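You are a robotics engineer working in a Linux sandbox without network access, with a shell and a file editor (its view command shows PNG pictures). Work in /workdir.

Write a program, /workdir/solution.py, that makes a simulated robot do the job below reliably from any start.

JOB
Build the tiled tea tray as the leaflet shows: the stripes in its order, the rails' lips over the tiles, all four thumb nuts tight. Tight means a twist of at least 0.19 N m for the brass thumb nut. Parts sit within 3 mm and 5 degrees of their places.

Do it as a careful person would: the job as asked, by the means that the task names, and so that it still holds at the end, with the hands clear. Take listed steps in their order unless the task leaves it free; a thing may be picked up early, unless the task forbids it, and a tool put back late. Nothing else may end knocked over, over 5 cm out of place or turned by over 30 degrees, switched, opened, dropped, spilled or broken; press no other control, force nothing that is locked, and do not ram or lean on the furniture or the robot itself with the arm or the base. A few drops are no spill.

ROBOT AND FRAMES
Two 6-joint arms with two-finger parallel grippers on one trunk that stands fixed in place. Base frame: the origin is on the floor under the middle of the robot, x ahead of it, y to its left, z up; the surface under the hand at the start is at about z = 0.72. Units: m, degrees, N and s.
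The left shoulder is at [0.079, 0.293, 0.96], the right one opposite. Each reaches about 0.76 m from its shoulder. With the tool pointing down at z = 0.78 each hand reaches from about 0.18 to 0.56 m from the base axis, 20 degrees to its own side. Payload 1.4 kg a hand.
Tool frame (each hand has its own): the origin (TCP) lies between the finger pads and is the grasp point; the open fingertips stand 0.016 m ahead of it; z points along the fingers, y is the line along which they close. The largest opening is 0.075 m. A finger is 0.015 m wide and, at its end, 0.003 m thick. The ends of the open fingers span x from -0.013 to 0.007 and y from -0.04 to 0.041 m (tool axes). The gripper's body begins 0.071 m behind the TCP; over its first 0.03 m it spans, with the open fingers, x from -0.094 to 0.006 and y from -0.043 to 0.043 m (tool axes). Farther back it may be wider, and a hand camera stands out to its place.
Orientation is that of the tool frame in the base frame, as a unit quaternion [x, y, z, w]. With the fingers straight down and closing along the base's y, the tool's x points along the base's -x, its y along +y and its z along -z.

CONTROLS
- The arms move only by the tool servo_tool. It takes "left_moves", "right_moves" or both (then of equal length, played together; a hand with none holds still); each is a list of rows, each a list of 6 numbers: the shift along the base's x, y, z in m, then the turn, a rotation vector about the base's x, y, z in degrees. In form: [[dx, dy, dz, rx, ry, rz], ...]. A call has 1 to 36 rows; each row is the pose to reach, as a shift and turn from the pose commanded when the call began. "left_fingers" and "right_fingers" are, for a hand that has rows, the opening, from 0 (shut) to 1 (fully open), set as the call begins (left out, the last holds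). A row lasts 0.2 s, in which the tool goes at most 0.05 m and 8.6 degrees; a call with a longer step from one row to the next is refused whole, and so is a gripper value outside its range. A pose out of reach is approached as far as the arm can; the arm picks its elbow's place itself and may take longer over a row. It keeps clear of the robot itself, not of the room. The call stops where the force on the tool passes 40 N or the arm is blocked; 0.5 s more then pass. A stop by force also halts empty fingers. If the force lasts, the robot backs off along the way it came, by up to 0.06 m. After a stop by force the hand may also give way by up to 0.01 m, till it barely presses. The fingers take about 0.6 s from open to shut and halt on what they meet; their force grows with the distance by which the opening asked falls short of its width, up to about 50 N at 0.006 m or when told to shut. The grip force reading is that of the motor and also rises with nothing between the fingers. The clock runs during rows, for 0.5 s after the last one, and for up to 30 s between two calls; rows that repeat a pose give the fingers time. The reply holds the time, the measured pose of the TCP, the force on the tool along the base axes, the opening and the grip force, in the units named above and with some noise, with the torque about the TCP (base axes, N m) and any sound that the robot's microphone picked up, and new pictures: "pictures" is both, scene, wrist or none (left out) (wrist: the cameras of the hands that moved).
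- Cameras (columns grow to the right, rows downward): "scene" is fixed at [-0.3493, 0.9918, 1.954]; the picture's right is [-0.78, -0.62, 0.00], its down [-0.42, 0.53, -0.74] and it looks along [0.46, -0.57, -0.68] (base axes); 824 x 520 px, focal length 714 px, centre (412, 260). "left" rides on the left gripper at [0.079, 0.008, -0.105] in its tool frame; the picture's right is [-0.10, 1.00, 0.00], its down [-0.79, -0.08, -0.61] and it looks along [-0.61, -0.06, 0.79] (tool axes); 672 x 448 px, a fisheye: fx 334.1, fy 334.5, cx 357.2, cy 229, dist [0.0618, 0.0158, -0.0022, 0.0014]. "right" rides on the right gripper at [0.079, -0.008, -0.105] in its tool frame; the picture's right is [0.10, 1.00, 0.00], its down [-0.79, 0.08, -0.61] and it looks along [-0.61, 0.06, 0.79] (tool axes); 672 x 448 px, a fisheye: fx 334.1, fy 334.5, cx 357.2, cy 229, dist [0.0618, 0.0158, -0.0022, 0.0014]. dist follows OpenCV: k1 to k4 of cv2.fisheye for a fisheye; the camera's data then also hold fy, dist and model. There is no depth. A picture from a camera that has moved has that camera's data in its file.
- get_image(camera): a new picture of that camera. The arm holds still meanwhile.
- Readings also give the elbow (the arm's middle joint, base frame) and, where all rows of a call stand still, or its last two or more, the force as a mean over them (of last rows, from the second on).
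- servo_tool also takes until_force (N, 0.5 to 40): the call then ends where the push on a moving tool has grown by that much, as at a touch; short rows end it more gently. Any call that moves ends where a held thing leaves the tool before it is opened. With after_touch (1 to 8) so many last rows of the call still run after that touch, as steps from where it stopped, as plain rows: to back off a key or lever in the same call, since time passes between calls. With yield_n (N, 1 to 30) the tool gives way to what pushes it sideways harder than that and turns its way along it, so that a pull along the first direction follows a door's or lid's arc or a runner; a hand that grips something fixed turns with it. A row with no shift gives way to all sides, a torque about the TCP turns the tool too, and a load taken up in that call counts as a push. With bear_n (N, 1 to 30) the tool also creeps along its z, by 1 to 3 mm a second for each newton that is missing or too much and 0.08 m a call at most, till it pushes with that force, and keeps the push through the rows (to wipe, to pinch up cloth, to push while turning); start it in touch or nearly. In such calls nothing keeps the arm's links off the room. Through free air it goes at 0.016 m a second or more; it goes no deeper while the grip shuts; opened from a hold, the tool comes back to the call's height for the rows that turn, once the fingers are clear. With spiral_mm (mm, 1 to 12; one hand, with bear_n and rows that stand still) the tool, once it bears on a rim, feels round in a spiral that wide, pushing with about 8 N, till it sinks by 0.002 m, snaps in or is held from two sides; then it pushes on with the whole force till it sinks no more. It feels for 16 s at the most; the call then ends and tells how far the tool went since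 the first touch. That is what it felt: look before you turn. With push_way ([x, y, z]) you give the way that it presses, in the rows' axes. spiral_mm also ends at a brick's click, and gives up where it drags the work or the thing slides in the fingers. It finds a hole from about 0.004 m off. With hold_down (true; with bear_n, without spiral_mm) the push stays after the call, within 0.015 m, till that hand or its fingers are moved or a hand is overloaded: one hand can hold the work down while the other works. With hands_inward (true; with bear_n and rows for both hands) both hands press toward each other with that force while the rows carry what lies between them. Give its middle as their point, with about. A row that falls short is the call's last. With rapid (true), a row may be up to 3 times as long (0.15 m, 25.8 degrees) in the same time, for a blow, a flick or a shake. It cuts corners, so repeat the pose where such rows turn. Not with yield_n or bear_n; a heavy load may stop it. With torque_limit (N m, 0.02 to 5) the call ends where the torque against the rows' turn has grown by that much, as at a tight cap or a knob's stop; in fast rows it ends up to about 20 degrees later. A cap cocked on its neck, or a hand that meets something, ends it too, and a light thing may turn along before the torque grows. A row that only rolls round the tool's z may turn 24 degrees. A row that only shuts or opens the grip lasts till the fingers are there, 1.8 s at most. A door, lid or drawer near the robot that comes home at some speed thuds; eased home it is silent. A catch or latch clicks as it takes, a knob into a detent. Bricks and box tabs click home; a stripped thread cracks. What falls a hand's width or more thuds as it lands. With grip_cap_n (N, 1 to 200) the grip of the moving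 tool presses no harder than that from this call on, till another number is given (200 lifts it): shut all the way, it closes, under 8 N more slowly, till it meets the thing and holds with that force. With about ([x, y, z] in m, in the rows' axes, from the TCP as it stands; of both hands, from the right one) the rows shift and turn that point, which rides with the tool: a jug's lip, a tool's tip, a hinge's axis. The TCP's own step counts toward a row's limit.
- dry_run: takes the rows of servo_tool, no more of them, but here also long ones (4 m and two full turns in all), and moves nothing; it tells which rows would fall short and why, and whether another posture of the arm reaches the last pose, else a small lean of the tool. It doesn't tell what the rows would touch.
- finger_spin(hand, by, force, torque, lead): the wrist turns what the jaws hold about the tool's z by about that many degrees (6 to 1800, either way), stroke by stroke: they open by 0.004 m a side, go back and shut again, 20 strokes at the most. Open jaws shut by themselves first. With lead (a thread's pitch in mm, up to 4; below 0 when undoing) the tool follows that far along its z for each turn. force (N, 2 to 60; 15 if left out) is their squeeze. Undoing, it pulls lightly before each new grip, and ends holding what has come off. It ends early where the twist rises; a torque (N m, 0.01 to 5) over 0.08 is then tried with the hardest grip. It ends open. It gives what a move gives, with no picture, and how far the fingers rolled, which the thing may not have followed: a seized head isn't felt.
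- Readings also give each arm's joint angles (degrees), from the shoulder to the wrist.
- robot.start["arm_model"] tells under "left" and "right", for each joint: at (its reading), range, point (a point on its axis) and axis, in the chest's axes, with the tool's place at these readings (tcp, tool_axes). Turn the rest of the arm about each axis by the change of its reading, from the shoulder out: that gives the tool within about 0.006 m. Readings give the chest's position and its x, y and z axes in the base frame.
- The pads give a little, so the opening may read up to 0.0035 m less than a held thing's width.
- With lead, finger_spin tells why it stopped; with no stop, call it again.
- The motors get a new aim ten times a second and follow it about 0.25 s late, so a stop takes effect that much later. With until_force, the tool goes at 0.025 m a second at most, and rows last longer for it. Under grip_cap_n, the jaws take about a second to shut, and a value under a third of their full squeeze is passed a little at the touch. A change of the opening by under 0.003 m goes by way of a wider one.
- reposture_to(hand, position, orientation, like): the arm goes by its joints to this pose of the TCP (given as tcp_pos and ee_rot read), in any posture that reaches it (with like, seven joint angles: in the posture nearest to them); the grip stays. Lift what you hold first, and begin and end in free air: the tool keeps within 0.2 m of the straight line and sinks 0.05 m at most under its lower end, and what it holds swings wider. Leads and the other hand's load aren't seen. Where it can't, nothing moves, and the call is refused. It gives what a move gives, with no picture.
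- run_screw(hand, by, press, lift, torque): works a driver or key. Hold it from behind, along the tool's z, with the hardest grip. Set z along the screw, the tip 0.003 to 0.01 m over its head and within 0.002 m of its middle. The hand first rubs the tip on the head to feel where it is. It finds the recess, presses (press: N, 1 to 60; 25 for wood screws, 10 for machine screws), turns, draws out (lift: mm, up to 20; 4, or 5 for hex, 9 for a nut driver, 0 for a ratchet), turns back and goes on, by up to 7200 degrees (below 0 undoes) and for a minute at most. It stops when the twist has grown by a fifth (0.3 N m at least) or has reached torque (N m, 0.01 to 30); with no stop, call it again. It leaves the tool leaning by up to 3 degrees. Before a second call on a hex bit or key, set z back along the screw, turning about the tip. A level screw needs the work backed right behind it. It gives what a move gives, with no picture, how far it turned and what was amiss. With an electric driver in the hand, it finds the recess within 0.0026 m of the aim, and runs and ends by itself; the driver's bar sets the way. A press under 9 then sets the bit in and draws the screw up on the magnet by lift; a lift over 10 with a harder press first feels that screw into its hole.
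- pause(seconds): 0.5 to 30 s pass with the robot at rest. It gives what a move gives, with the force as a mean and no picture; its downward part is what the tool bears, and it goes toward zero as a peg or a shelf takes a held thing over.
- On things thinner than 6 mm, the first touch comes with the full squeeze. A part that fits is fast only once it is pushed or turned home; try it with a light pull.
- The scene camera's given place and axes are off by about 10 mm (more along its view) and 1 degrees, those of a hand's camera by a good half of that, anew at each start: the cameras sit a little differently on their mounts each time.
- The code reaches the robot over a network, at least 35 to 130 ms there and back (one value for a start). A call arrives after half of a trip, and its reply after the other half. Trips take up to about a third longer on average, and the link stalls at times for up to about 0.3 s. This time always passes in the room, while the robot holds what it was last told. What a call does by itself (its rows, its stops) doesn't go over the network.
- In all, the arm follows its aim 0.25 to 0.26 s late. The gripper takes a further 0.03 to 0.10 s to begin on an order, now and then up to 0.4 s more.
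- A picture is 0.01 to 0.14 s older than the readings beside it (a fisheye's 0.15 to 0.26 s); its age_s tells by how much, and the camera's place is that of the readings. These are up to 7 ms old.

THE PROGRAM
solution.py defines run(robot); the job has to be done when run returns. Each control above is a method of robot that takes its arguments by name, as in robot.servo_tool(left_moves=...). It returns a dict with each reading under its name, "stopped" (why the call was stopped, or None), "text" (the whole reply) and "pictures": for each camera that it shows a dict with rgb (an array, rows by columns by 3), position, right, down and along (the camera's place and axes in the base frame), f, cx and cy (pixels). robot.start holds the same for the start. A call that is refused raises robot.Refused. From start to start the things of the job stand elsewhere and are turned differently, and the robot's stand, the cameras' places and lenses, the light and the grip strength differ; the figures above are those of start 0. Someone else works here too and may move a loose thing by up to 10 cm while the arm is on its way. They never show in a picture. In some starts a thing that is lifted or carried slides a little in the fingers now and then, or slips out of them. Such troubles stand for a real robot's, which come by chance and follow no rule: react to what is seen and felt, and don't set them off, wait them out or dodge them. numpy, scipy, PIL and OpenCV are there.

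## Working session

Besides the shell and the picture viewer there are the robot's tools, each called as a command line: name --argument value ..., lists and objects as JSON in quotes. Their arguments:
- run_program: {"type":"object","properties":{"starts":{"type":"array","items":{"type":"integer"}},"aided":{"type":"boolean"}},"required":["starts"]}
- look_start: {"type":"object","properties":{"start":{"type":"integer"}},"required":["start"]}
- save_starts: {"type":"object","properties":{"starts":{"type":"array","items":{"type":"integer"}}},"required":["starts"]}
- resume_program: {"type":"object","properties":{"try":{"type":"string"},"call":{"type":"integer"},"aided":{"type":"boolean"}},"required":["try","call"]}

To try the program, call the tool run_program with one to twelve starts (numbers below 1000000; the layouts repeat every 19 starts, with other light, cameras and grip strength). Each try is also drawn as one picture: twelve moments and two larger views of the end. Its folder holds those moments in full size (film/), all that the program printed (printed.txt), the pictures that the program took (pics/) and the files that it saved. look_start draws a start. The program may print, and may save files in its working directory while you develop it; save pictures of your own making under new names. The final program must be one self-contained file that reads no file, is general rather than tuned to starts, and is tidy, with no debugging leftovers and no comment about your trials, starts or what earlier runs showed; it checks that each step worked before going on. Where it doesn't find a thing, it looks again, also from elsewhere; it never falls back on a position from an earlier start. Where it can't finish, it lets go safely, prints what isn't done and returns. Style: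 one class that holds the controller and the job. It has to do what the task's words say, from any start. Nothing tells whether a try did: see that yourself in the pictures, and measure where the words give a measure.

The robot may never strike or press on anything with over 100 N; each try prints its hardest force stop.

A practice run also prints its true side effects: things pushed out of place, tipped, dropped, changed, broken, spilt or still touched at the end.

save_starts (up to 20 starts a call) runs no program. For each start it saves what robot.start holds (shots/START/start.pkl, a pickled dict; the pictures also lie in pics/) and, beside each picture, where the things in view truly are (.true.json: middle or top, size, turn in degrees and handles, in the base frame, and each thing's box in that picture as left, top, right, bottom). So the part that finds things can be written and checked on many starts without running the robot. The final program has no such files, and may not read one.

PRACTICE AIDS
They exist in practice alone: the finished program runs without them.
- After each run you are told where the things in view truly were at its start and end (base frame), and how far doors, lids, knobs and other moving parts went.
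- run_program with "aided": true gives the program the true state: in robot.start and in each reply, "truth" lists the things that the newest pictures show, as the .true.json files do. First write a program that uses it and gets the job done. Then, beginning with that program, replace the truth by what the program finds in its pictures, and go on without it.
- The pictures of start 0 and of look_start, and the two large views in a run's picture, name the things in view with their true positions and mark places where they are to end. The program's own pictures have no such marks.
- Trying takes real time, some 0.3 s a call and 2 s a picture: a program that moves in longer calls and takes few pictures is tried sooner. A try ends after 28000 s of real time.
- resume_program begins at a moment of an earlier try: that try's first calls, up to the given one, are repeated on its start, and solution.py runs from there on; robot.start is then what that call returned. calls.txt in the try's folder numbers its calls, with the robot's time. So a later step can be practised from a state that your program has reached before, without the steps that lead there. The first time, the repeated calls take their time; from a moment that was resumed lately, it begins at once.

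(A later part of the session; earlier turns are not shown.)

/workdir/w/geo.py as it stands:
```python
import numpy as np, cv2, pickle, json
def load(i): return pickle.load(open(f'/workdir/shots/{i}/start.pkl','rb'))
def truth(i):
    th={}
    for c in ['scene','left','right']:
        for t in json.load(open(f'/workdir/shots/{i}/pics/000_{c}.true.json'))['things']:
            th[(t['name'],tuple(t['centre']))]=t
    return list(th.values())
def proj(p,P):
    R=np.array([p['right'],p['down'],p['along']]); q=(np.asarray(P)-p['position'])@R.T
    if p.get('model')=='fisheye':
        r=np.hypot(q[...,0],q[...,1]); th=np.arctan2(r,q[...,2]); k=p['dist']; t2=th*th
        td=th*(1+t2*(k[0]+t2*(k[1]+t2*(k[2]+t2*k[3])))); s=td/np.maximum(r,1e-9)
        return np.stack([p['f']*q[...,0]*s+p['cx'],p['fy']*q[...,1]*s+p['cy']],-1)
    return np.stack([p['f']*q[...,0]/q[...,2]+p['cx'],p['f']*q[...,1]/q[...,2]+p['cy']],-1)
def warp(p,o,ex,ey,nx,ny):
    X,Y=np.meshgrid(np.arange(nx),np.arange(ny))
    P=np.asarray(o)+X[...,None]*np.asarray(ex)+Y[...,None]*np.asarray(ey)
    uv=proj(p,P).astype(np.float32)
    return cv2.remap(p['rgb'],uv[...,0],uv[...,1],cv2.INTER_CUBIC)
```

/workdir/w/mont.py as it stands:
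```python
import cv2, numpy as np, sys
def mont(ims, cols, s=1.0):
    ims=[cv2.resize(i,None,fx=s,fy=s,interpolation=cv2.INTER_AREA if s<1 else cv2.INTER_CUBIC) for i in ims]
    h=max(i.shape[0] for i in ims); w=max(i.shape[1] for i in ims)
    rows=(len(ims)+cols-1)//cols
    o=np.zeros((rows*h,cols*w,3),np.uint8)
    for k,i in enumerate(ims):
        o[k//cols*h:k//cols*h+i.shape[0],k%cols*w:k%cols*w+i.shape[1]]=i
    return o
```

View /workdir/w/a.png

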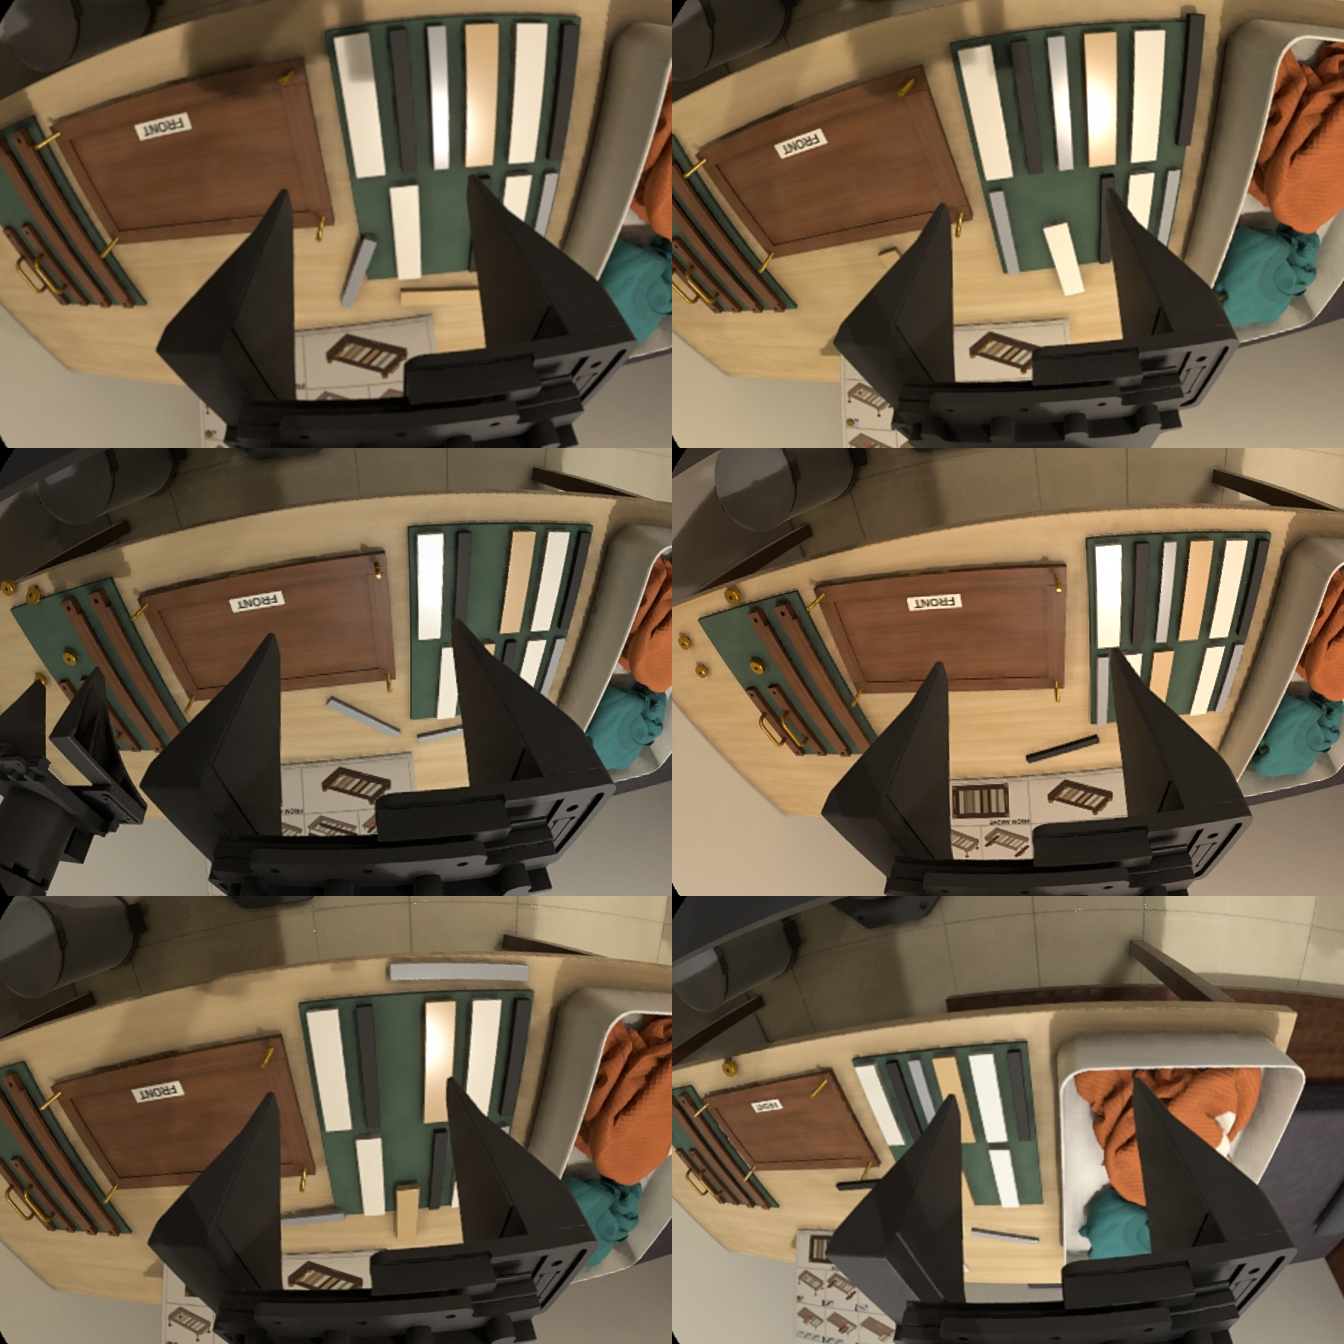

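```bash
cd /workdir; cat > w/col.py <<'E'
import sys; sys.path.insert(0,'/workdir/w')
from geo import *; from mont import mont
np.set_printoptions(suppress=True,precision=2,linewidth=200)
ims=[]
for s in range(19):
    d=load(s); out=''
    for h in('left','right'):
        p=d['pictures'][h]; o=warp(p,[.3,-.5,.72],[.004,0,0],[0,.004,0],110,250).reshape(-1,3).astype(np.float32)+4
        f=np.c_[np.log(o[:,1]),np.log(o[:,0]/o[:,1]),np.log(o[:,2]/o[:,1])]
        t=f[(f[:,0]>4.5)&(f[:,2]<-.25)&(f[:,1]>.05)&(f[:,1]<.35)]; m=np.median(t,0); 
        w=f[(f[:,1]>m[1]+.13)&(f[:,0]<m[0]-.4)&(f[:,0]>m[0]-1.5)&(f[:,2]>-.7)]; g=f[(f[:,1]<m[1]-.3)&(f[:,0]>m[0]-1.5)]
        out+=f' | {m} wal {np.median(w,0)-m} mat {np.median(g,0)-m}'
    print(s,out)
for s in(0,7):
  L=pickle.load(open(f'runs/004_start{s}/log.pkl','rb'))
  print([int(np.median(r['pictures']['right']['rgb'][425:440,280:400])) for r in L if r['hand']=='right'])
  print([int(np.percentile(r['pictures']['right']['rgb'][...,1],90)) for r in L if r['hand']=='right'],[round(r['pictures']['right']['rgb'].mean()) for r in L if r['hand']=='right'])
E
python w/col.py 2>/dev/null
```

```text
0  | [ 4.99  0.19 -0.35] wal [-0.79  0.22 -0.07] mat [-0.57 -0.32  0.11] | [ 4.95  0.18 -0.34] wal [-0.77  0.19 -0.02] mat [-0.69 -0.32  0.1 ]
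1  | [ 5.09  0.13 -0.29] wal [-1.12  0.22 -0.05] mat [-0.37 -0.32  0.08] | [ 5.04  0.13 -0.3 ] wal [-0.85  0.19 -0.06] mat [-0.55 -0.33  0.09]
2  | [ 5.06  0.19 -0.38] wal [-0.79  0.22 -0.07] mat [-0.57 -0.32  0.12] | [ 4.9   0.16 -0.37] wal [-0.72  0.18 -0.01] mat [-0.61 -0.33  0.12]
3  | [ 4.99  0.16 -0.31] wal [-0.76  0.21 -0.06] mat [-0.65 -0.32  0.1 ] | [ 4.96  0.15 -0.31] wal [-0.71  0.18  0.01] mat [-0.64 -0.33  0.11]
4  | [ 4.98  0.11 -0.28] wal [-0.77  0.21 -0.06] mat [-0.58 -0.33  0.12] | [ 4.93  0.2  -0.31] wal [-0.76  0.18  0.01] mat [-0.58 -0.33  0.12]
5  | [ 5.08  0.22 -0.37] wal [-0.74  0.21 -0.05] mat [-0.65 -0.32  0.11] | [ 5.02  0.18 -0.34] wal [-0.61  0.16  0.03] mat [-0.68 -0.32  0.1 ]
6  | [ 5.13  0.16 -0.31] wal [-0.76  0.21 -0.05] mat [-0.68 -0.32  0.12] | [ 5.15  0.06 -0.26] wal [-0.68  0.15  0.06] mat [-0.66 -0.33  0.13]
7  | [ 5.07  0.17 -0.37] wal [-0.76  0.21 -0.06] mat [-0.65 -0.32  0.11] | [ 5.02  0.21 -0.37] wal [-0.67  0.18 -0.01] mat [-0.65 -0.31  0.08]
8  | [ 5.04  0.09 -0.28] wal [-0.79  0.21 -0.06] mat [-0.74 -0.33  0.12] | [ 4.78  0.13 -0.29] wal [-0.65  0.16  0.04] mat [-0.65 -0.34  0.1 ]
9  | [ 5.1   0.18 -0.35] wal [-0.73  0.22 -0.07] mat [-0.67 -0.32  0.12] | [ 5.05  0.15 -0.3 ] wal [-0.54  0.18 -0.02] mat [-0.54 -0.32  0.08]
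10  | [ 4.86  0.18 -0.35] wal [-0.72  0.22 -0.07] mat [-0.47 -0.33  0.12] | [ 4.94  0.18 -0.35] wal [-0.69  0.18 -0.01] mat [-0.71 -0.32  0.09]
11  | [ 5.02  0.16 -0.29] wal [-0.71  0.38 -0.17] mat [-0.55 -0.63  0.25] | [ 5.12  0.13 -0.27] wal [-0.78  0.19 -0.02] mat [-0.68 -0.33  0.12]
12  | [ 5.03  0.17 -0.35] wal [-0.75  0.21 -0.06] mat [-0.6  -0.32  0.11] | [ 5.08  0.17 -0.34] wal [-0.66  0.17  0.02] mat [-0.68 -0.32  0.1 ]
13  | [ 4.99  0.16 -0.31] wal [-0.77  0.22 -0.08] mat [-0.58 -0.32  0.09] | [ 5.14  0.12 -0.28] wal [-0.64  0.17  0.01] mat [-0.62 -0.33  0.11]
14  | [ 5.06  0.16 -0.37] wal [-0.77  0.21 -0.07] mat [-0.67 -0.32  0.1 ] | [ 5.02  0.22 -0.37] wal [-0.65  0.17  0.01] mat [-0.69 -0.32  0.09]
15  | [ 5.11  0.15 -0.31] wal [-0.77  0.21 -0.07] mat [-0.62 -0.32  0.1 ] | [ 5.03  0.16 -0.3 ] wal [-0.62  0.17  0.01] mat [-0.7  -0.32  0.1 ]
16  | [ 4.96  0.18 -0.35] wal [-0.77  0.22 -0.08] mat [-0.6  -0.34  0.13] | [ 4.91  0.15 -0.3 ] wal [-0.74  0.19 -0.01] mat [-0.71 -0.33  0.1 ]
17  | [ 5.13  0.15 -0.29] wal [-0.75  0.22 -0.08] mat [-0.51 -0.32  0.09] | [ 5.15  0.18 -0.28] wal [-0.65  0.17  0.01] mat [-0.65 -0.32  0.08]
18  | [ 5.09  0.19 -0.34] wal [-0.76  0.22 -0.06] mat [-0.49 -0.32  0.11] | [ 4.99  0.16 -0.3 ] wal [-0.82  0.2  -0.03] mat [-0.67 -0.32  0.11]
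[28, 26, 24, 16, 19, 26, 22, 29, 21, 20, 27, 35, 25, 26, 28, 26, 23]
[149, 144, 136, 131, 141, 136, 134, 152, 130, 151, 143, 144, 140, 146, 128, 142, 138] [89, 79, 74, 69, 83, 74, 74, 86, 72, 92, 82, 83, 83, 83, 68, 82, 65]
[22, 21, 13, 11, 12, 23, 20, 18, 16, 20, 35, 37, 21, 18, 35, 29, 14]
[157, 147, 155, 151, 160, 151, 162, 149, 160, 179, 158, 146, 155, 131, 148, 155, 153] [91, 80, 83, 80, 91, 81, 91, 82, 91, 112, 90, 82, 91, 75, 78, 91, 73]
```

```bash
mkdir -p /workdir/src; cd /workdir; cat > src/a_geometry.py <<'E'
"""Builds the tiled tea tray: twelve tiles, two rails, two handle bars and four thumb nuts.

Parts are found and measured by fitting their outlines to the hand cameras' pictures.  The
arms' readings are corrected by a model that is fitted to pictures of the board at the start,
and again locally at every look.  Lengths are in m, angles in rad.
"""
from types import SimpleNamespace as Record

import cv2
import numpy as np
from scipy.optimize import least_squares

MM, DEG = 0.001, np.pi / 180
TABLE = 0.72
SIDES = ('left', 'right')
UP = np.array([0.0, 0.0, 1.0])


# ---------------------------------------------------------------- poses (4 x 4 matrices)

def rigid(shift=(0, 0, 0), turn=(0, 0, 0)):
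    pose = np.eye(4)
    pose[:3, :3] = cv2.Rodrigues(np.array(turn, float))[0]
    pose[:3, 3] = shift
    return pose


def flat_pose(x, y, z, yaw):
    return rigid((x, y, z), (0, 0, yaw))


def inverse(pose):
    out = np.eye(4)
    out[:3, :3] = pose[:3, :3].T
    out[:3, 3] = -pose[:3, :3].T @ pose[:3, 3]
    return out


def apply(pose, points):
    return np.asarray(points) @ pose[:3, :3].T + pose[:3, 3]


def nudged(pose, step, pivot=None):
    """The pose shifted by step[:3] and turned by step[3:] about the pivot (its own origin)."""
    pivot = pose[:3, 3] if pivot is None else pivot
    motion = rigid(turn=step[3:])
    motion[:3, 3] = pivot + step[:3] - motion[:3, :3] @ pivot
    return motion @ pose


def difference(goal, pose):
    """The step with which nudged() takes the pose to the goal."""
    turn = cv2.Rodrigues(goal[:3, :3] @ pose[:3, :3].T)[0].ravel()
    return np.r_[goal[:3, 3] - pose[:3, 3], turn]


def yaw_of(pose):
    return np.arctan2(pose[1, 0], pose[0, 0])


def wrap(angle, period=2 * np.pi):
    return (angle + period / 2) % period - period / 2


def norm(vectors):
    return np.linalg.norm(vectors, axis=-1)


def unit(vectors):
    return vectors / np.maximum(norm(vectors), 1e-12)[..., None]


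def frame(axes, origin):
    """A pose from three roughly orthogonal axes."""
    u, _, vt = np.linalg.svd(np.array(axes, float).T)
    pose = rigid(origin)
    pose[:3, :3] = u @ vt
    return pose


def quaternion_pose(position, quaternion):
    vector, w = np.array(quaternion[:3], float), quaternion[3]
    return rigid(position, unit(vector) * 2 * np.arctan2(norm(vector), w))

E
cat > w/t1.py <<'E'
import sys; sys.path.insert(0,'/workdir/w')
from geo import *; from mont import mont
L=pickle.load(open('runs/003_start0/log.pkl','rb'))
g=lambda a:(255*(a/255.)**.7).astype(np.uint8)
P={r['tag']:list(r['pictures'].values())[0]['rgb'][...,::-1] for r in L}
L=pickle.load(open('runs/004_start7/log.pkl','rb')); Q={r['tag']:list(r['pictures'].values())[0]['rgb'][...,::-1] for r in L}
cr=[P['h'][0:80,215:315],P['g'][10:90,20:120],Q['n1'][150:230,230:330],Q['n2'][55:135,0:100],Q['n2'][160:240,280:400],Q['n1'][0:80,360:480],P['g'][130:210,480:580],Q['n1'][100:180,320:420]]
cv2.imwrite('w/a.png',mont([g(c) for c in cr],4,3.4))
E
python w/t1.py
```

```text
(no output)
```

View /workdir/w/a.png

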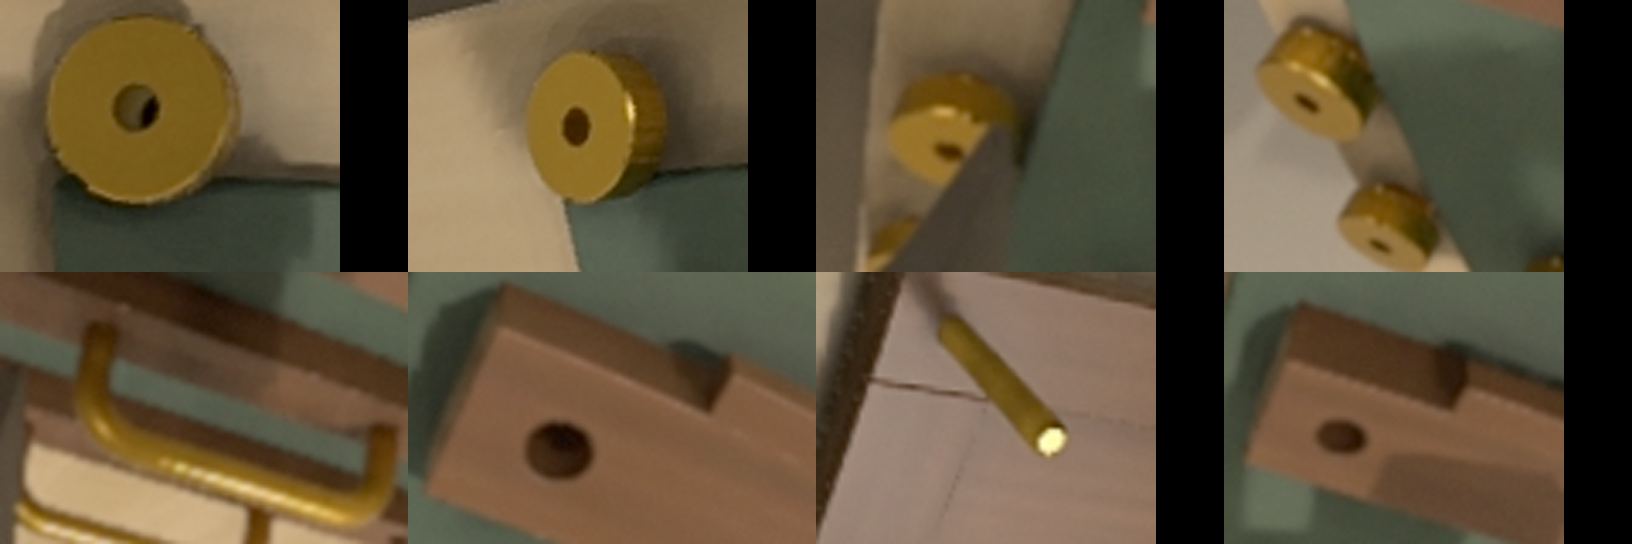

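```bash
cd /workdir; cat > src/b_kit.py <<'E'

# ---------------------------------------------------------------- the kit
# A part's frame has its origin in the middle of its underside, x along its length and z up.
# Colours are log brightness, log red/green and log blue/green, relative to the table's wood.

COLOURS = {'walnut': (-0.72, 0.20, -0.03), 'mat': (-0.62, -0.32, 0.11),
           'brass': (-0.35, 0.12, -0.80), 'white': (0.33, -0.08, 0.17),
           'beige': (0.05, 0.06, -0.06), 'grey': (-0.12, -0.13, 0.27),
           'black': (-1.25, -0.09, 0.21)}
WIDTHS = {'white': 0.030, 'beige': 0.030, 'grey': 0.016, 'black': 0.016}
STRIPES = ('white', 'grey', 'white', 'black', 'beige', 'black',
           'white', 'grey', 'beige', 'grey', 'white', 'black')  # the leaflet's, left to right
TILE_LENGTH, TILE_HEIGHT = 0.140, 0.010
POCKET, FLOOR, FRAME_TOP = (0.282, 0.142), 0.008, 0.011
STUD_U, STUD_V, STUD_TOP, STUD_RADIUS = 0.153, 0.0825, 0.052, 0.0025
STUDS = [(u * STUD_U, v * STUD_V) for u in (-1, 1) for v in (-1, 1)]
RAIL_HEIGHT, BAR_HEIGHT, HOLE_RADIUS = 0.014, 0.010, 0.0035
NUT_RADIUS, NUT_HEIGHT = 0.011, 0.009
MAT_HEIGHT = 0.008


def polygon(corners, z, drop, colour, group=0):
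    """Samples along a face's outline, given anticlockwise, with a wall of that drop below it.

    A row is: point (3), outward normal (3), drop, colour (3), group.  Sides along x are in
    the given group, sides along y in the next."""
    corners, rows = np.array(corners, float), []
    for a, b, wall in zip(corners, np.roll(corners, -1, 0), np.broadcast_to(drop, len(corners))):
        length, way = norm(b - a), unit(b - a)
        if length > 0.008:
            for s in np.linspace(0.0025, length - 0.0025, int(max(5, length / 0.008))):
                rows.append([*(a + s * way), z, way[1], -way[0], 0, wall, *COLOURS[colour],
                             group + (abs(way[1]) > 0.7)])
    return np.array(rows)


def rectangle(half_x, half_y, y=0.0):
    return [(-half_x, y - half_y), (half_x, y - half_y), (half_x, y + half_y), (-half_x, y + half_y)]


def circle(x, y, z, radius, drop, colour, group, count=10):
    """Samples on a rim, as polygon() gives them; a negative radius makes it a hole."""
    return np.array([[x + radius * np.cos(a), y + radius * np.sin(a), z, np.cos(a), np.sin(a), 0,
                      drop, *COLOURS[colour], group] for a in np.arange(count) * 2 * np.pi / count])


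def box(half_x, half_y, low, high, x=0.0, y=0.0):
    return [(x - half_x, y - half_y, low), (x + half_x, y + half_y, high)]


def make_part(kind, colour=None, pose=None):
    """A part of the kit, with its outline (for seeing) and its boxes (for hiding and touching)."""
    if kind == 'tile':
        size = (TILE_LENGTH, WIDTHS[colour], TILE_HEIGHT)
        outline = [polygon(rectangle(size[0] / 2, size[1] / 2), size[2], size[2], colour)]
        boxes = [box(size[0] / 2, size[1] / 2, 0, size[2])]
    elif kind == 'rail':
        size, end, lip, side = (0.330, 0.023, RAIL_HEIGHT), 0.165, 0.141, 0.0115
        corners = [(-end, -side), (end, -side), (end, side), (lip, side), (lip, side + 0.005),
                   (-lip, side + 0.005), (-lip, side), (-end, side)]
        drops = np.where(np.arange(8) == 4, 0.006, RAIL_HEIGHT)
        outline = [polygon(corners, RAIL_HEIGHT, drops, 'walnut')]
        outline += [circle(x, 0, RAIL_HEIGHT, -HOLE_RADIUS, 0, 'walnut', 2) for x in (-STUD_U, STUD_U)]
        boxes = [box(end, side, 0, RAIL_HEIGHT), box(lip, 0.0025, 0.008, RAIL_HEIGHT, y=side + 0.0025)]
    elif kind == 'bar':
        size = (0.188, 0.023, BAR_HEIGHT)
        outline = [polygon(rectangle(0.094, 0.0115), BAR_HEIGHT, BAR_HEIGHT, 'walnut')]
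        outline += [circle(x, 0, BAR_HEIGHT, -HOLE_RADIUS, 0, 'walnut', 2) for x in (-STUD_V, STUD_V)]
        boxes = [box(0.094, 0.0115, 0, BAR_HEIGHT), box(0.045, 0.004, 0.033, 0.041)]
        boxes += [box(0.004, 0.004, BAR_HEIGHT, 0.041, x=x) for x in (-0.042, 0.042)]
    elif kind == 'nut':
        size = (2 * NUT_RADIUS, 2 * NUT_RADIUS, NUT_HEIGHT)
        outline = [circle(0, 0, NUT_HEIGHT, NUT_RADIUS, NUT_HEIGHT, 'brass', 0, 24),
                   circle(0, 0, NUT_HEIGHT, -STUD_RADIUS, 0, 'brass', 1, 8)]
        boxes = [box(0.7 * NUT_RADIUS, 0.7 * NUT_RADIUS, 0, NUT_HEIGHT)]
    else:
        size = (0.330, 0.188, FRAME_TOP)
        outline = [polygon(rectangle(0.165, 0.094), FRAME_TOP, FRAME_TOP, 'walnut'),
                   polygon(rectangle(0.035, 0.010, y=-0.055), FLOOR + 0.0002, 0, 'white', 2)]
        boxes = [box(0.165, 0.094, 0, FLOOR)]
        boxes += [box(STUD_RADIUS, STUD_RADIUS, FLOOR, STUD_TOP, x, y) for x, y in STUDS]
    return Record(kind=kind, colour=colour, size=np.array(size), outline=np.vstack(outline),
                  boxes=np.array(boxes), pose=pose, seat=None)

E
cat > src/c_vision.py <<'E'

# ---------------------------------------------------------------- pictures

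FINGER_Z = np.array([-50, -40, -30, -20, -10, -5, 0, 4, 8, 12, 16]) * MM
FINGER_THICKNESS = np.array([22.4, 18.4, 14.3, 10.1, 6.2, 5.3, 4.4, 3.7, 3.1, 2.3, 1.6]) * MM
FINGER_BACK = np.array([-62, -56, -47, -38, -28.7, -24, -19.5, -15.7, -10.7, -6.5, -4]) * MM
FINGER_FRONT, TIP = 0.006, 0.016
CONTRAST = np.array([[0.3, 0.4, 0.3], [1.6, -1.6, 0.0], [0.0, -1.2, 1.2]], np.float32)


def camera_pose(picture):
    return frame([picture['right'], picture['down'], picture['along']], picture['position'])


def make_view(picture, pose, wood):
    """A picture, balanced so that the table's wood is 1, with its lens and its camera's pose."""
    image = cv2.GaussianBlur(np.asarray(picture['rgb'], np.float32), (0, 0), 0.6)
    return Record(image=(image + 4) / np.asarray(wood, np.float32), pose=pose,
                  focal=np.array([picture['f'], picture.get('fy', picture['f'])]),
                  centre=np.array([picture['cx'], picture['cy']]), dist=picture.get('dist'),
                  clear=np.ones(image.shape[:2], np.uint8))


def to_pixels(view, local):
    """Pixels of points given in the camera's frame."""
    if view.dist is None:
        return local[..., :2] / np.maximum(local[..., 2:], 1e-3) * view.focal + view.centre
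    radius = np.maximum(np.hypot(local[..., 0], local[..., 1]), 1e-9)
    angle, k = np.minimum(np.arctan2(radius, local[..., 2]), 1.6), view.dist
    square = angle * angle
    bent = angle * (1 + square * (k[0] + square * (k[1] + square * (k[2] + square * k[3]))))
    return local[..., :2] * (bent / radius)[..., None] * view.focal + view.centre


def project(view, points):
    return to_pixels(view, (points - view.pose[:3, 3]) @ view.pose[:3, :3])


def sample(image, pixels, nearest=False):
    """The image's values at any array of pixels; zero outside of it."""
    grid = pixels.astype(np.float32).reshape(len(pixels), -1, 2)
    values = cv2.remap(image, grid, None, cv2.INTER_NEAREST if nearest else cv2.INTER_LINEAR)
    return values.reshape(pixels.shape[:-1] + image.shape[2:])


def log_colour(rgb):
    logs = np.log(np.maximum(rgb, 0.01))
    return np.stack([logs[..., 1], logs[..., 0] - logs[..., 1], logs[..., 2] - logs[..., 1]], -1)


def likeness(colour, wanted, spread=(0.7, 0.09, 0.16)):
    """From 0 to 1: how like the wanted log colour these are, in light or in shadow."""
    scaled = (colour - np.asarray(wanted, np.float32)) / np.asarray(spread, np.float32)
    return np.exp(-0.5 * (scaled * scaled).sum(-1))


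def mask_hand(view, tool, gap):
    """Marks the pixels that the hand's own fingers and body cover."""
    front = np.full_like(FINGER_Z, FINGER_FRONT)
    hulls = [[(x, y, z) for x in (-0.09, FINGER_FRONT) for y in np.linspace(-0.066, 0.066, 9)
              for z in (-0.058, -0.11)]]
    for side in (-1, 1):
        hulls.append(np.vstack([np.c_[x, side * (gap / 2 + y), FINGER_Z] for x, y in
                                ((front, 0 * front), (FINGER_BACK, 0 * front), (front, FINGER_THICKNESS))]))
    covered = np.zeros_like(view.clear)
    for hull in hulls:
        pixels = np.round(project(view, apply(tool, hull))).astype(np.int32)
        cv2.fillConvexPoly(covered, cv2.convexHull(pixels), 1)
    covered[[0, -1]] = covered[:, [0, -1]] = 1
    view.clear = 1 - cv2.dilate(covered, np.ones((7, 7), np.uint8))


def hidden(points, eye, parts):
    """Which of the points lie behind a part's box, as seen from the eye."""
    frames = np.array([inverse(part.pose) for part in parts for _ in part.boxes])
    boxes = np.concatenate([part.boxes for part in parts])
    start = points @ frames[:, :3, :3].transpose(0, 2, 1) + frames[:, None, :3, 3]
    ray = (frames[:, :3, :3] @ eye + frames[:, :3, 3])[:, None] - start + 1e-9
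    low, high = (boxes[:, :1] + 3e-4 - start) / ray, (boxes[:, 1:] - 3e-4 - start) / ray
    enter, leave = np.minimum(low, high).max(-1), np.maximum(low, high).min(-1)
    return ((leave > np.maximum(enter, 0)) & (enter < 1)).any(0)


def visible_outline(view, part, others):
    """The samples of a part's edges that the view shows, in the base frame."""
    rows, eye = part.outline, apply(inverse(part.pose), view.pose[:3, 3])
    top, out, drop = rows[:, :3], rows[:, 3:6], rows[:, 6:7]
    along = np.cross(UP, out)
    across = eye - top - ((eye - top) * along).sum(1)[:, None] * along
    wall = np.maximum(view.focal[0] * drop[:, 0] * (unit(across) * out).sum(1) / norm(eye - top), 0)
    thin, wide = wall < 3, wall >= 3
    points = [top - 0.4 * drop * UP * (thin & (wall > 0))[:, None], (top - drop * UP)[wide]]
    tangents, inward = [along, along[wide]], [-out, np.tile(UP, (wide.sum(), 1))]
    noise = [np.where(thin, 0.4 + 0.3 * wall, 0.5), np.full(wide.sum(), 0.9)]
    colours, groups = [rows[:, 7:10], rows[wide, 7:10]], [rows[:, 10], np.full(wide.sum(), -1)]
    if part.kind == 'board':
        for stud in STUDS:
            sight = np.r_[eye[:2] - stud, 0]
            if norm(sight) > 0.3 * (eye[2] - STUD_TOP):
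                side = np.repeat([[1], [-1]], 7, 0) * unit(np.cross(UP, sight))
                heights = np.tile(np.linspace(FRAME_TOP + 0.004, STUD_TOP - 0.004, 7), 2)
                points.append(np.r_[stud, 0] + heights[:, None] * UP + STUD_RADIUS * side)
                tangents.append(np.tile(UP, (14, 1)))
                inward.append(-side)
                noise.append(np.full(14, 0.5))
                colours.append(np.tile(COLOURS['brass'], (14, 1)))
                groups.append(np.full(14, 4))
    points, turn = apply(part.pose, np.vstack(points)), part.pose[:3, :3].T
    keep = sample(view.clear, project(view, points), True) > 0
    if keep.any():
        keep[keep] = ~hidden(points[keep], view.pose[:3, 3], [part, *others])
    return Record(points=points[keep], tangents=np.vstack(tangents)[keep] @ turn,
                  inward=np.vstack(inward)[keep] @ turn, noise=np.concatenate(noise)[keep],
                  colours=np.vstack(colours)[keep], groups=np.concatenate(groups)[keep])


def find_edges(view, edge, reach):
    """Looks across each sample, by so many pixels, and notes the strongest steps of colour."""
    offsets = np.vstack([np.zeros(3), np.eye(3) * 1e-4])[:, None]
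    pixels, *shifted = project(view, edge.points + offsets)
    slopes = np.stack([(other - pixels) / 1e-4 for other in shifted], -1)
    along = unit(np.einsum('nij,nj->ni', slopes, edge.tangents))
    across = np.c_[-along[:, 1], along[:, 0]]
    slope = np.einsum('ni,nij->nj', across, slopes)
    outward = -np.sign((slope * edge.inward).sum(1))[:, None]
    across, edge.slope = across * outward, slope * outward
    steps = np.arange(-reach - 2.5, reach + 2.6, 0.5)
    line = pixels[:, None] + steps[:, None] * across[:, None]
    profile = sum(sample(view.image, line + k * along[:, None]) for k in (-1.5, 0, 1.5)) / 3
    jump = norm((profile[:, 4:] - profile[:, :-4]) @ CONTRAST.T)
    before, here, after = jump[:, 2:-4], jump[:, 3:-3], jump[:, 4:-2]
    contrast = here / (profile[:, :-10].mean(-1) / 2 + profile[:, 10:].mean(-1) / 2 + 0.15)
    own = likeness(log_colour(profile[:, :-10]), edge.colours[:, None], (1.0, 0.12, 0.25))
    strength = (here >= before) * (here > after) * contrast ** 2 / (contrast ** 2 + 0.012)
    strength *= (0.35 + 0.65 * own) * sample(view.clear, line[:, 5:-5], True)
    place = steps[5:-5] + 0.25 * (after - before) / np.maximum(2 * here - before - after, 1e-9)
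    best = np.argsort(-strength, 1)[:, :2 + int(reach) // 3]
    edge.peaks, edge.strength = np.take_along_axis(place, best, 1), np.take_along_axis(strength, best, 1)
    return edge


def measure(view, part, others, reach):
    edge = visible_outline(view, part, others)
    return find_edges(view, edge, reach) if len(edge.points) else None


def response(edge, pivot):
    """How far, in pixels, each sample moves across its edge for a step of nudged()."""
    return np.c_[edge.slope, np.cross(edge.points - pivot, edge.slope)]


def agreement(edge, width, shift=0.0):
    """For each sample: the weight of the best step near it, and where that step lies."""
    weight = edge.strength * np.exp(-0.5 * ((edge.peaks - shift) / width) ** 2)
    best = weight.argmax(1)[:, None]
    return np.take_along_axis(weight, best, 1)[:, 0], np.take_along_axis(edge.peaks, best, 1)[:, 0]


def best_guess(score, size, count=300, rounds=5):
    """Maximises score(guesses, round) over a vector with a standard normal prior, by sampling."""
    random = np.random.default_rng(0)
    guesses = random.normal(size=(3 * count, size)) * random.uniform(0.2, 1.3, (3 * count, 1))
    for index in range(rounds):
        best = guesses[np.argsort(-score(guesses, index))[:12]]
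        jitter = random.normal(size=(count, size)) * (random.random((count, size)) < 0.7)
        guesses = np.vstack([best, best[random.integers(12, size=count)] + jitter * 0.5 * 0.55 ** index])
    return best[0]


def search_step(edges, pivot, freedom, reach):
    """The step, within the freedom (columns of standard deviations), that best meets the edges."""
    moves = np.vstack([response(edge, pivot) for edge in edges]) @ freedom
    grid = np.arange(-reach - 2, reach + 2.1, 0.5)
    rows = np.arange(len(moves)) * len(grid)

    def score(guesses, index):
        width = max(1.0, 0.2 * reach * 0.7 ** index)
        table = np.vstack([(edge.strength[:, :, None] * np.exp(
            -0.5 * ((edge.peaks[:, :, None] - grid) / width) ** 2)).max(1) for edge in edges])
        cells = np.clip((guesses @ moves.T - grid[0]) * 2 + 0.5, 0, len(grid) - 1).astype(int)
        return table.ravel()[cells + rows].sum(1) - 0.4 * (guesses ** 2).sum(1)

    return freedom @ best_guess(score, freedom.shape[1])


def polish(views, parts, free, others=(), widths=(1.6, 1.1, 0.9)):
    """Moves the free views and parts, each given as (thing, freedom, pivot), till the outlines
    lie on the edges.  Returns the information matrix of the fit."""
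    starts = np.cumsum([0] + [freedom.shape[1] for _, freedom, _ in free])
    origins, total = [thing.pose for thing, _, _ in free], np.zeros(starts[-1])
    for width in widths:
        information, pull = np.eye(len(total)), -total
        for view in views:
            for part in parts:
                edge = measure(view, part, [p for p in (*parts, *others) if p is not part], 3)
                if edge is None:
                    continue
                weight, offset = agreement(edge, width)
                weight = weight / (edge.noise ** 2 * 2)
                rows = np.zeros((len(weight), len(total)))
                for (thing, freedom, pivot), start in zip(free, starts):
                    if thing is view or thing is part:
                        sign = -1 if thing is view else 1
                        rows[:, start:start + freedom.shape[1]] = sign * response(edge, pivot) @ freedom
                information += rows.T @ (rows * weight[:, None])
                pull += rows.T @ (weight * offset)
        total = total + np.linalg.solve(information, pull)
        for (thing, freedom, pivot), origin, start in zip(free, origins, starts):
            thing.pose = nudged(origin, freedom @ total[start:start + freedom.shape[1]], pivot)
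    return information


def freedom_of(*deviations, axes=np.eye(3)):
    """Columns for the shifts (mm) and turns (degrees) that are not zero, along the given axes."""
    scaled = np.kron(np.eye(2), axes[:3, :3]) * np.array(deviations) * np.repeat([MM, DEG], 3)
    return scaled[:, np.array(deviations) > 0]


def support(views, part, others=(), width=1.3):
    """How well each group of a part's edges is seen where it is expected: {group: (share, count)}."""
    edges = [edge for edge in (measure(view, part, others, 3) for view in views) if edge]
    if not edges:
        return {}
    weight = np.concatenate([agreement(edge, width * edge.noise[:, None] / 0.45)[0] for edge in edges])
    groups = np.concatenate([edge.groups for edge in edges])
    return {int(g): (weight[groups == g].mean(), int((groups == g).sum())) for g in np.unique(groups) if g >= 0}


def wood_colour(picture):
    """The table's colour in a picture: the commonest bright, warm colour."""
    rgb = np.asarray(picture['rgb'], np.float32)[::3, ::3].reshape(-1, 3) + 4
    colour = log_colour(rgb)
    warm = (colour[:, 2] < -0.2) & (colour[:, 2] > -0.55) & (colour[:, 1] > 0.03) & (colour[:, 1] < 0.3)
    warm &= colour[:, 0] > np.percentile(colour[warm, 0], 80) - 0.3
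    return np.median(rgb[warm], 0)


def ground_grid(low, high, z, step):
    xs, ys = np.arange(low[0], high[0], step), np.arange(low[1], high[1], step)
    return np.stack(np.broadcast_arrays(xs[:, None], ys[None, :], z), -1)


def search_board(view, board, freedom, pivot):
    """The step of the board that best covers the walnut in the view, with the label on white."""
    colour = log_colour(cv2.GaussianBlur(view.image, (0, 0), 1.2))
    walnut = cv2.GaussianBlur(likeness(colour, COLOURS['walnut'], (0.7, 0.08, 0.14)), (0, 0), 1.5)
    light = np.clip(2 * cv2.GaussianBlur(likeness(colour, (0.1, -0.08, 0.17), (0.6, 0.1, 0.1)), (0, 0), 2), 0, 1)
    maps = (np.dstack([walnut - 0.3, 0.3 - walnut, light - walnut]) * view.clear[..., None]).astype(np.float32)
    rim = board.outline[board.outline[:, 10] < 2][::2]
    label = [(x, y, FLOOR) for x in np.linspace(-0.03, 0.03, 7) for y in (-0.061, -0.049)]
    points = [rim[:, :3] + d * rim[:, 3:6] for d in (-0.005, -0.02)]
    points += [rim[:, :3] * (1, 1, 0) + 0.006 * rim[:, 3:6], label]
    channel = np.repeat([0, 0, 1, 2], [len(p) for p in points])
    weights = np.array([0.6, 1.0, 1.5])[channel]
    points = apply(board.pose, np.vstack(points))

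    def score(guesses, _):
        to_camera = inverse(view.pose)
        motions = np.array([to_camera @ nudged(np.eye(4), freedom @ guess, pivot) for guess in guesses])
        local = points @ motions[:, :3, :3].transpose(0, 2, 1) + motions[:, None, :3, 3]
        values = sample(maps, to_pixels(view, local))[:, np.arange(len(points)), channel]
        return values @ weights - 0.5 * (guesses ** 2).sum(1)

    return freedom @ best_guess(score, freedom.shape[1], 400, 6)


def finger_outline(gap):
    """The edges of the open fingers that their camera sees, in the tool's frame."""
    points, tangents, inward = [], [], []
    for side in (-1, 1):
        z = np.linspace(-0.048, 0.0145, 40)
        thickness, back = np.interp(z, FINGER_Z, FINGER_THICKNESS), np.interp(z, FINGER_Z, FINGER_BACK)
        curves = [(np.c_[np.full(40, FINGER_FRONT), side * (gap / 2 + thickness), z], (0, -side, 0)),
                  (np.c_[back, side * (gap / 2 - 0.0017 + 0.06 * (TIP - z)), z][6:], (1, 0, 0)),
                  (np.array([(FINGER_FRONT, side * (gap / 2 + y), TIP) for y in np.linspace(7e-4, 13e-4, 5)]),
                   (0, 0, -1))]
        for curve, way in curves:
            points.append(curve)
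            tangents.append(unit(np.gradient(curve, axis=0)))
            inward.append(np.tile(way, (len(curve), 1)))
    points = np.vstack(points)
    return Record(points=points, tangents=np.vstack(tangents), inward=np.vstack(inward),
                  colours=np.tile((-1.7, -0.1, 0.2), (len(points), 1)))


def fit_mount(view, gap):
    """The camera's true pose in the tool's frame.  The view is a mean of pictures with open
    fingers, and its pose the nominal mount."""
    edge, nominal = finger_outline(gap), view.pose
    shade = cv2.GaussianBlur(np.clip(np.log(view.image[..., 0]), -1.7, -0.7), (0, 0), 2)
    inside, outside = (edge.points + d * edge.inward for d in (0.0015, -0.0025))
    shifts = np.eye(3) * 0.008

    def score(guesses, _):
        moved = (guesses @ shifts)[:, None]
        step = sample(shade, project(view, outside - moved)) - sample(shade, project(view, inside - moved))
        return step.sum(1) - 0.5 * (guesses ** 2).sum(1)

    freedom = freedom_of(10, 10, 10, 0.5, 0.5, 0.5)
    total = np.r_[best_guess(score, 3, 400, 6) @ shifts / 0.010, 0, 0, 0]
    for width in (4, 3, 2, 1.5, 1, 1):
        view.pose = nudged(nominal, freedom @ total)
        weight, offset = agreement(find_edges(view, edge, 2 * width + 1), width)
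        rows = -response(edge, view.pose[:3, 3]) @ freedom
        total += np.linalg.solve(np.eye(6) + rows.T @ (rows * weight[:, None]), rows.T @ (weight * offset) - total)
    return nudged(nominal, freedom @ total), weight.mean()

E
cat > w/lib.py <<'E'
import sys,glob,pickle,json,time
sys.path.insert(0,'/workdir/w')
for _f in sorted(glob.glob('/workdir/src/[a-y]_*.py')): exec(compile(open(_f).read(),_f,'exec'))
from mont import mont
from geo import load, truth
np.set_printoptions(suppress=True,precision=2,linewidth=190)
def draw(view,parts,scale=1,others=(),gain=150,mask=True):
    im=(255*np.clip(view.image[...,::-1]*np.array([.72,1,1.18])*gain/255,0,1)**.75).astype(np.uint8)
    if mask:
        cs,_=cv2.findContours(view.clear,cv2.RETR_LIST,cv2.CHAIN_APPROX_NONE); cv2.drawContours(im,cs,-1,(255,120,0),1)
    im=cv2.resize(im,None,fx=scale,fy=scale,interpolation=cv2.INTER_CUBIC)
    for p in parts:
        e=measure(view,p,[q for q in (*parts,*others) if q is not p],3)
        if e is None: continue
        w,_=agreement(e,1.3)
        for u,k in zip(project(view,e.points),w):
            cv2.circle(im,tuple(np.round(((u+.5)*scale-.5)*16).astype(int).tolist()),int(14+5*scale),(0,255,0) if k>.35 else (0,0,255),-1,cv2.LINE_AA,4)
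    return im
def tpose(t):
    "true pose of a truth entry as a part"
    n=t['name']; c=t['centre']; a=t['yaw']*DEG; z=t['foot_top_z'][0]
    if 'board' in n: return make_part('board',pose=flat_pose(c[0],c[1],z,a))
    if 'tile' in n: return make_part('tile',n.split()[1],flat_pose(c[0],c[1],c[2]-.005,a+np.pi/2))
    if 'rail' in n: return make_part('rail',pose=flat_pose(c[0],c[1],z,a)@rigid((0,-.0025,0)))
    if 'bar' in n: return make_part('bar',pose=flat_pose(c[0],c[1],z,a+np.pi/2))
E
cat > w/t2.py <<'E'
from lib import *
out=[];ims=[]
for s in(0,6,7,13):
    L=pickle.load(open(f'runs/004_start{s}/log.pkl','rb')); T=[tpose(t) for t in truth(s)]
    for h in SIDES:
        R=[r for r in L if r['hand']==h and r['tag'][0]!='n']
        wood=wood_colour(R[0]['pictures'][h]); O=[r for r in R if r[h+'_finger_gap']>.07]
        tool=lambda r:quaternion_pose(r[h+'_tcp_pos'],r[h+'_ee_rot'])
        nom=inverse(tool(R[0]))@camera_pose(R[0]['pictures'][h])
        p=dict(R[0]['pictures'][h]); p['rgb']=np.mean([r['pictures'][h]['rgb'] for r in O],0)
        t0=time.time(); M,q=fit_mount(make_view(p,nom,wood),np.mean([r[h+'_finger_gap'] for r in O])); d=difference(M,nom)
        print(s,h,wood,round(q,2),d[:3]*1e3,d[3:]/DEG,round(time.time()-t0,2)); qs=[]
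        for r in R:
            t0=time.time()
            v=make_view(r['pictures'][h],tool(r)@M,wood); mask_hand(v,tool(r),r[h+'_finger_gap'])
            b=[p for p in T if p.kind=='board'][0]; b0=b.pose; piv=tool(r)[:3,3]+[0,0,.1]
            b.pose=nudged(b0,search_board(v,b,freedom_of(12,12,10,3,3,3),piv),piv); v.pose=b0@inverse(b.pose)@v.pose; b.pose=b0
            for reach,k in((12,1),(6,.4)):
                fr=freedom_of(3*k,3*k,3*k,k,k,k); piv=b0[:3,3]
                v.pose=nudged(v.pose,-search_step([measure(v,b,[],reach)],piv,fr,reach),piv)
            fr=freedom_of(5,5,5,2,2,2); piv=v.pose[:3,3].copy(); H=polish([v],[b],[(v,fr,piv)],widths=(2,1.5,1.1,.9)); Fi=np.linalg.inv(fr)
            sp=support([v],b); qs.append(np.mean([x[0] for x in sp.values()]))
            out.append(dict(s=s,h=h,tag=r['tag'],q=np.array(r[h+'_joint angles']),read=tool(r),M=M,cam=v.pose,H=Fi.T@H@Fi,qual=qs[-1],gap=r[h+'_finger_gap'],wood=wood))
            if s==7 and h=='right' and len(ims)<6: ims.append(draw(v,[b]))
        print('   ',np.array(qs),round(time.time()-t0,2))
pickle.dump(out,open('w/reg.pkl','wb')); cv2.imwrite('w/a.png',mont(ims,2))
E
PYTHONPATH=w python w/t2.py
```

```text
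Traceback (most recent call last):
  File "/workdir/w/t2.py", line 1, in <module>
    from lib import *
  File "/workdir/w/lib.py", line 3, in <module>
    for _f in sorted(glob.glob('/workdir/src/[a-y]_*.py')): exec(compile(open(_f).read(),_f,'exec'))
                                                            ~~~~^^^^^^^^^^^^^^^^^^^^^^^^^^^^^^^^^^^^
  File "/workdir/src/a_geometry.py", line 9, in <module>
    import cv2
ModuleNotFoundError: No module named 'cv2'
```

View /workdir/w/a.png

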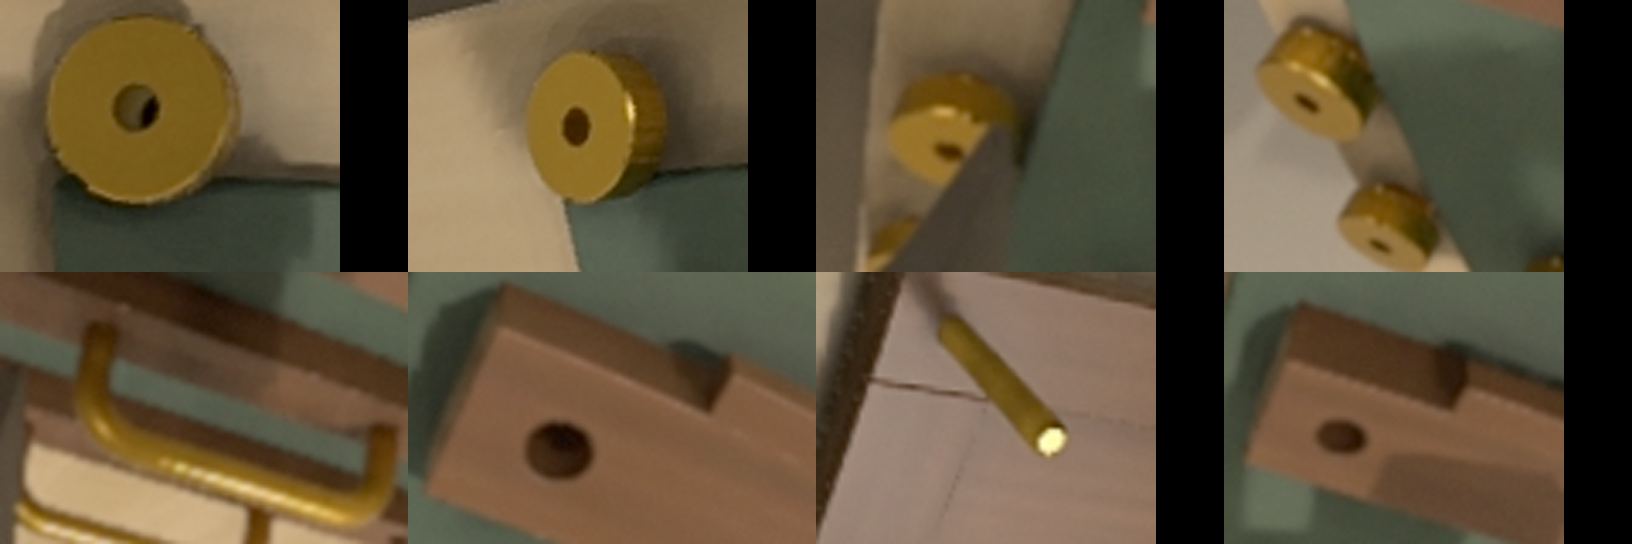

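```bash
cd /workdir; python w/t2.py
```

```text
0 left [167. 138.  97.] 0.65 [-7.79 -9.76  5.35] [-0.    0.25 -0.08] 0.32
    [0.69 0.68 0.68 0.69 0.41 0.62 0.71 0.77 0.65 0.72 0.69 0.73 0.68] 0.33
0 right [173. 144. 101.] 0.67 [ 3.45 -2.57  3.65] [-0.21  0.11  0.21] 0.19
    [0.72 0.55 0.69 0.64 0.78 0.72 0.67 0.77 0.79 0.52 0.74 0.76 0.72] 0.31
6 left [210. 180. 133.] 0.7 [1.85 2.31 1.26] [-0.31 -0.04  0.2 ] 0.17
    [0.68 0.48 0.64 0.72 0.81 0.64 0.66 0.51 0.55 0.54 0.71 0.73 0.67] 0.44
6 right [183. 173. 135.] 0.84 [-10.69  -2.23  19.54] [-0.13  0.05 -0.33] 0.24
    [0.76 0.53 0.68 0.5  0.52 0.73 0.68 0.77 0.72 0.76 0.72 0.73 0.76] 0.3
7 left [192. 162. 112.] 0.62 [-1.31 -4.43 -7.31] [-0.07  0.03  0.37] 0.16
    [0.66 0.69 0.65 0.7  0.8  0.63 0.61 0.72 0.44 0.53 0.67 0.67 0.67] 0.26
7 right [186. 152. 104.] 0.57 [-0.68 -6.9  -0.21] [-0.19  0.41  0.16] 0.15
    [0.71 0.73 0.62 0.37 0.71 0.7  0.63 0.69 0.36 0.78 0.73 0.7  0.72] 0.35
13 left [183. 156. 114.] 0.63 [-4.64 -0.15  0.62] [ 0.29  0.51 -0.3 ] 0.21
    [0.29 0.54 0.2  0.3  0.38 0.65 0.59 0.59 0.32 0.47 0.67 0.54 0.66] 0.31
13 right [197. 176. 134.] 0.73 [-11.95   6.63   7.33] [ 0.55 -0.39 -0.43] 0.19
    [0.76 0.73 0.68 0.49 0.79 0.74 0.71 0.79 0.76 0.75 0.74 0.75 0.75] 0.36
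```

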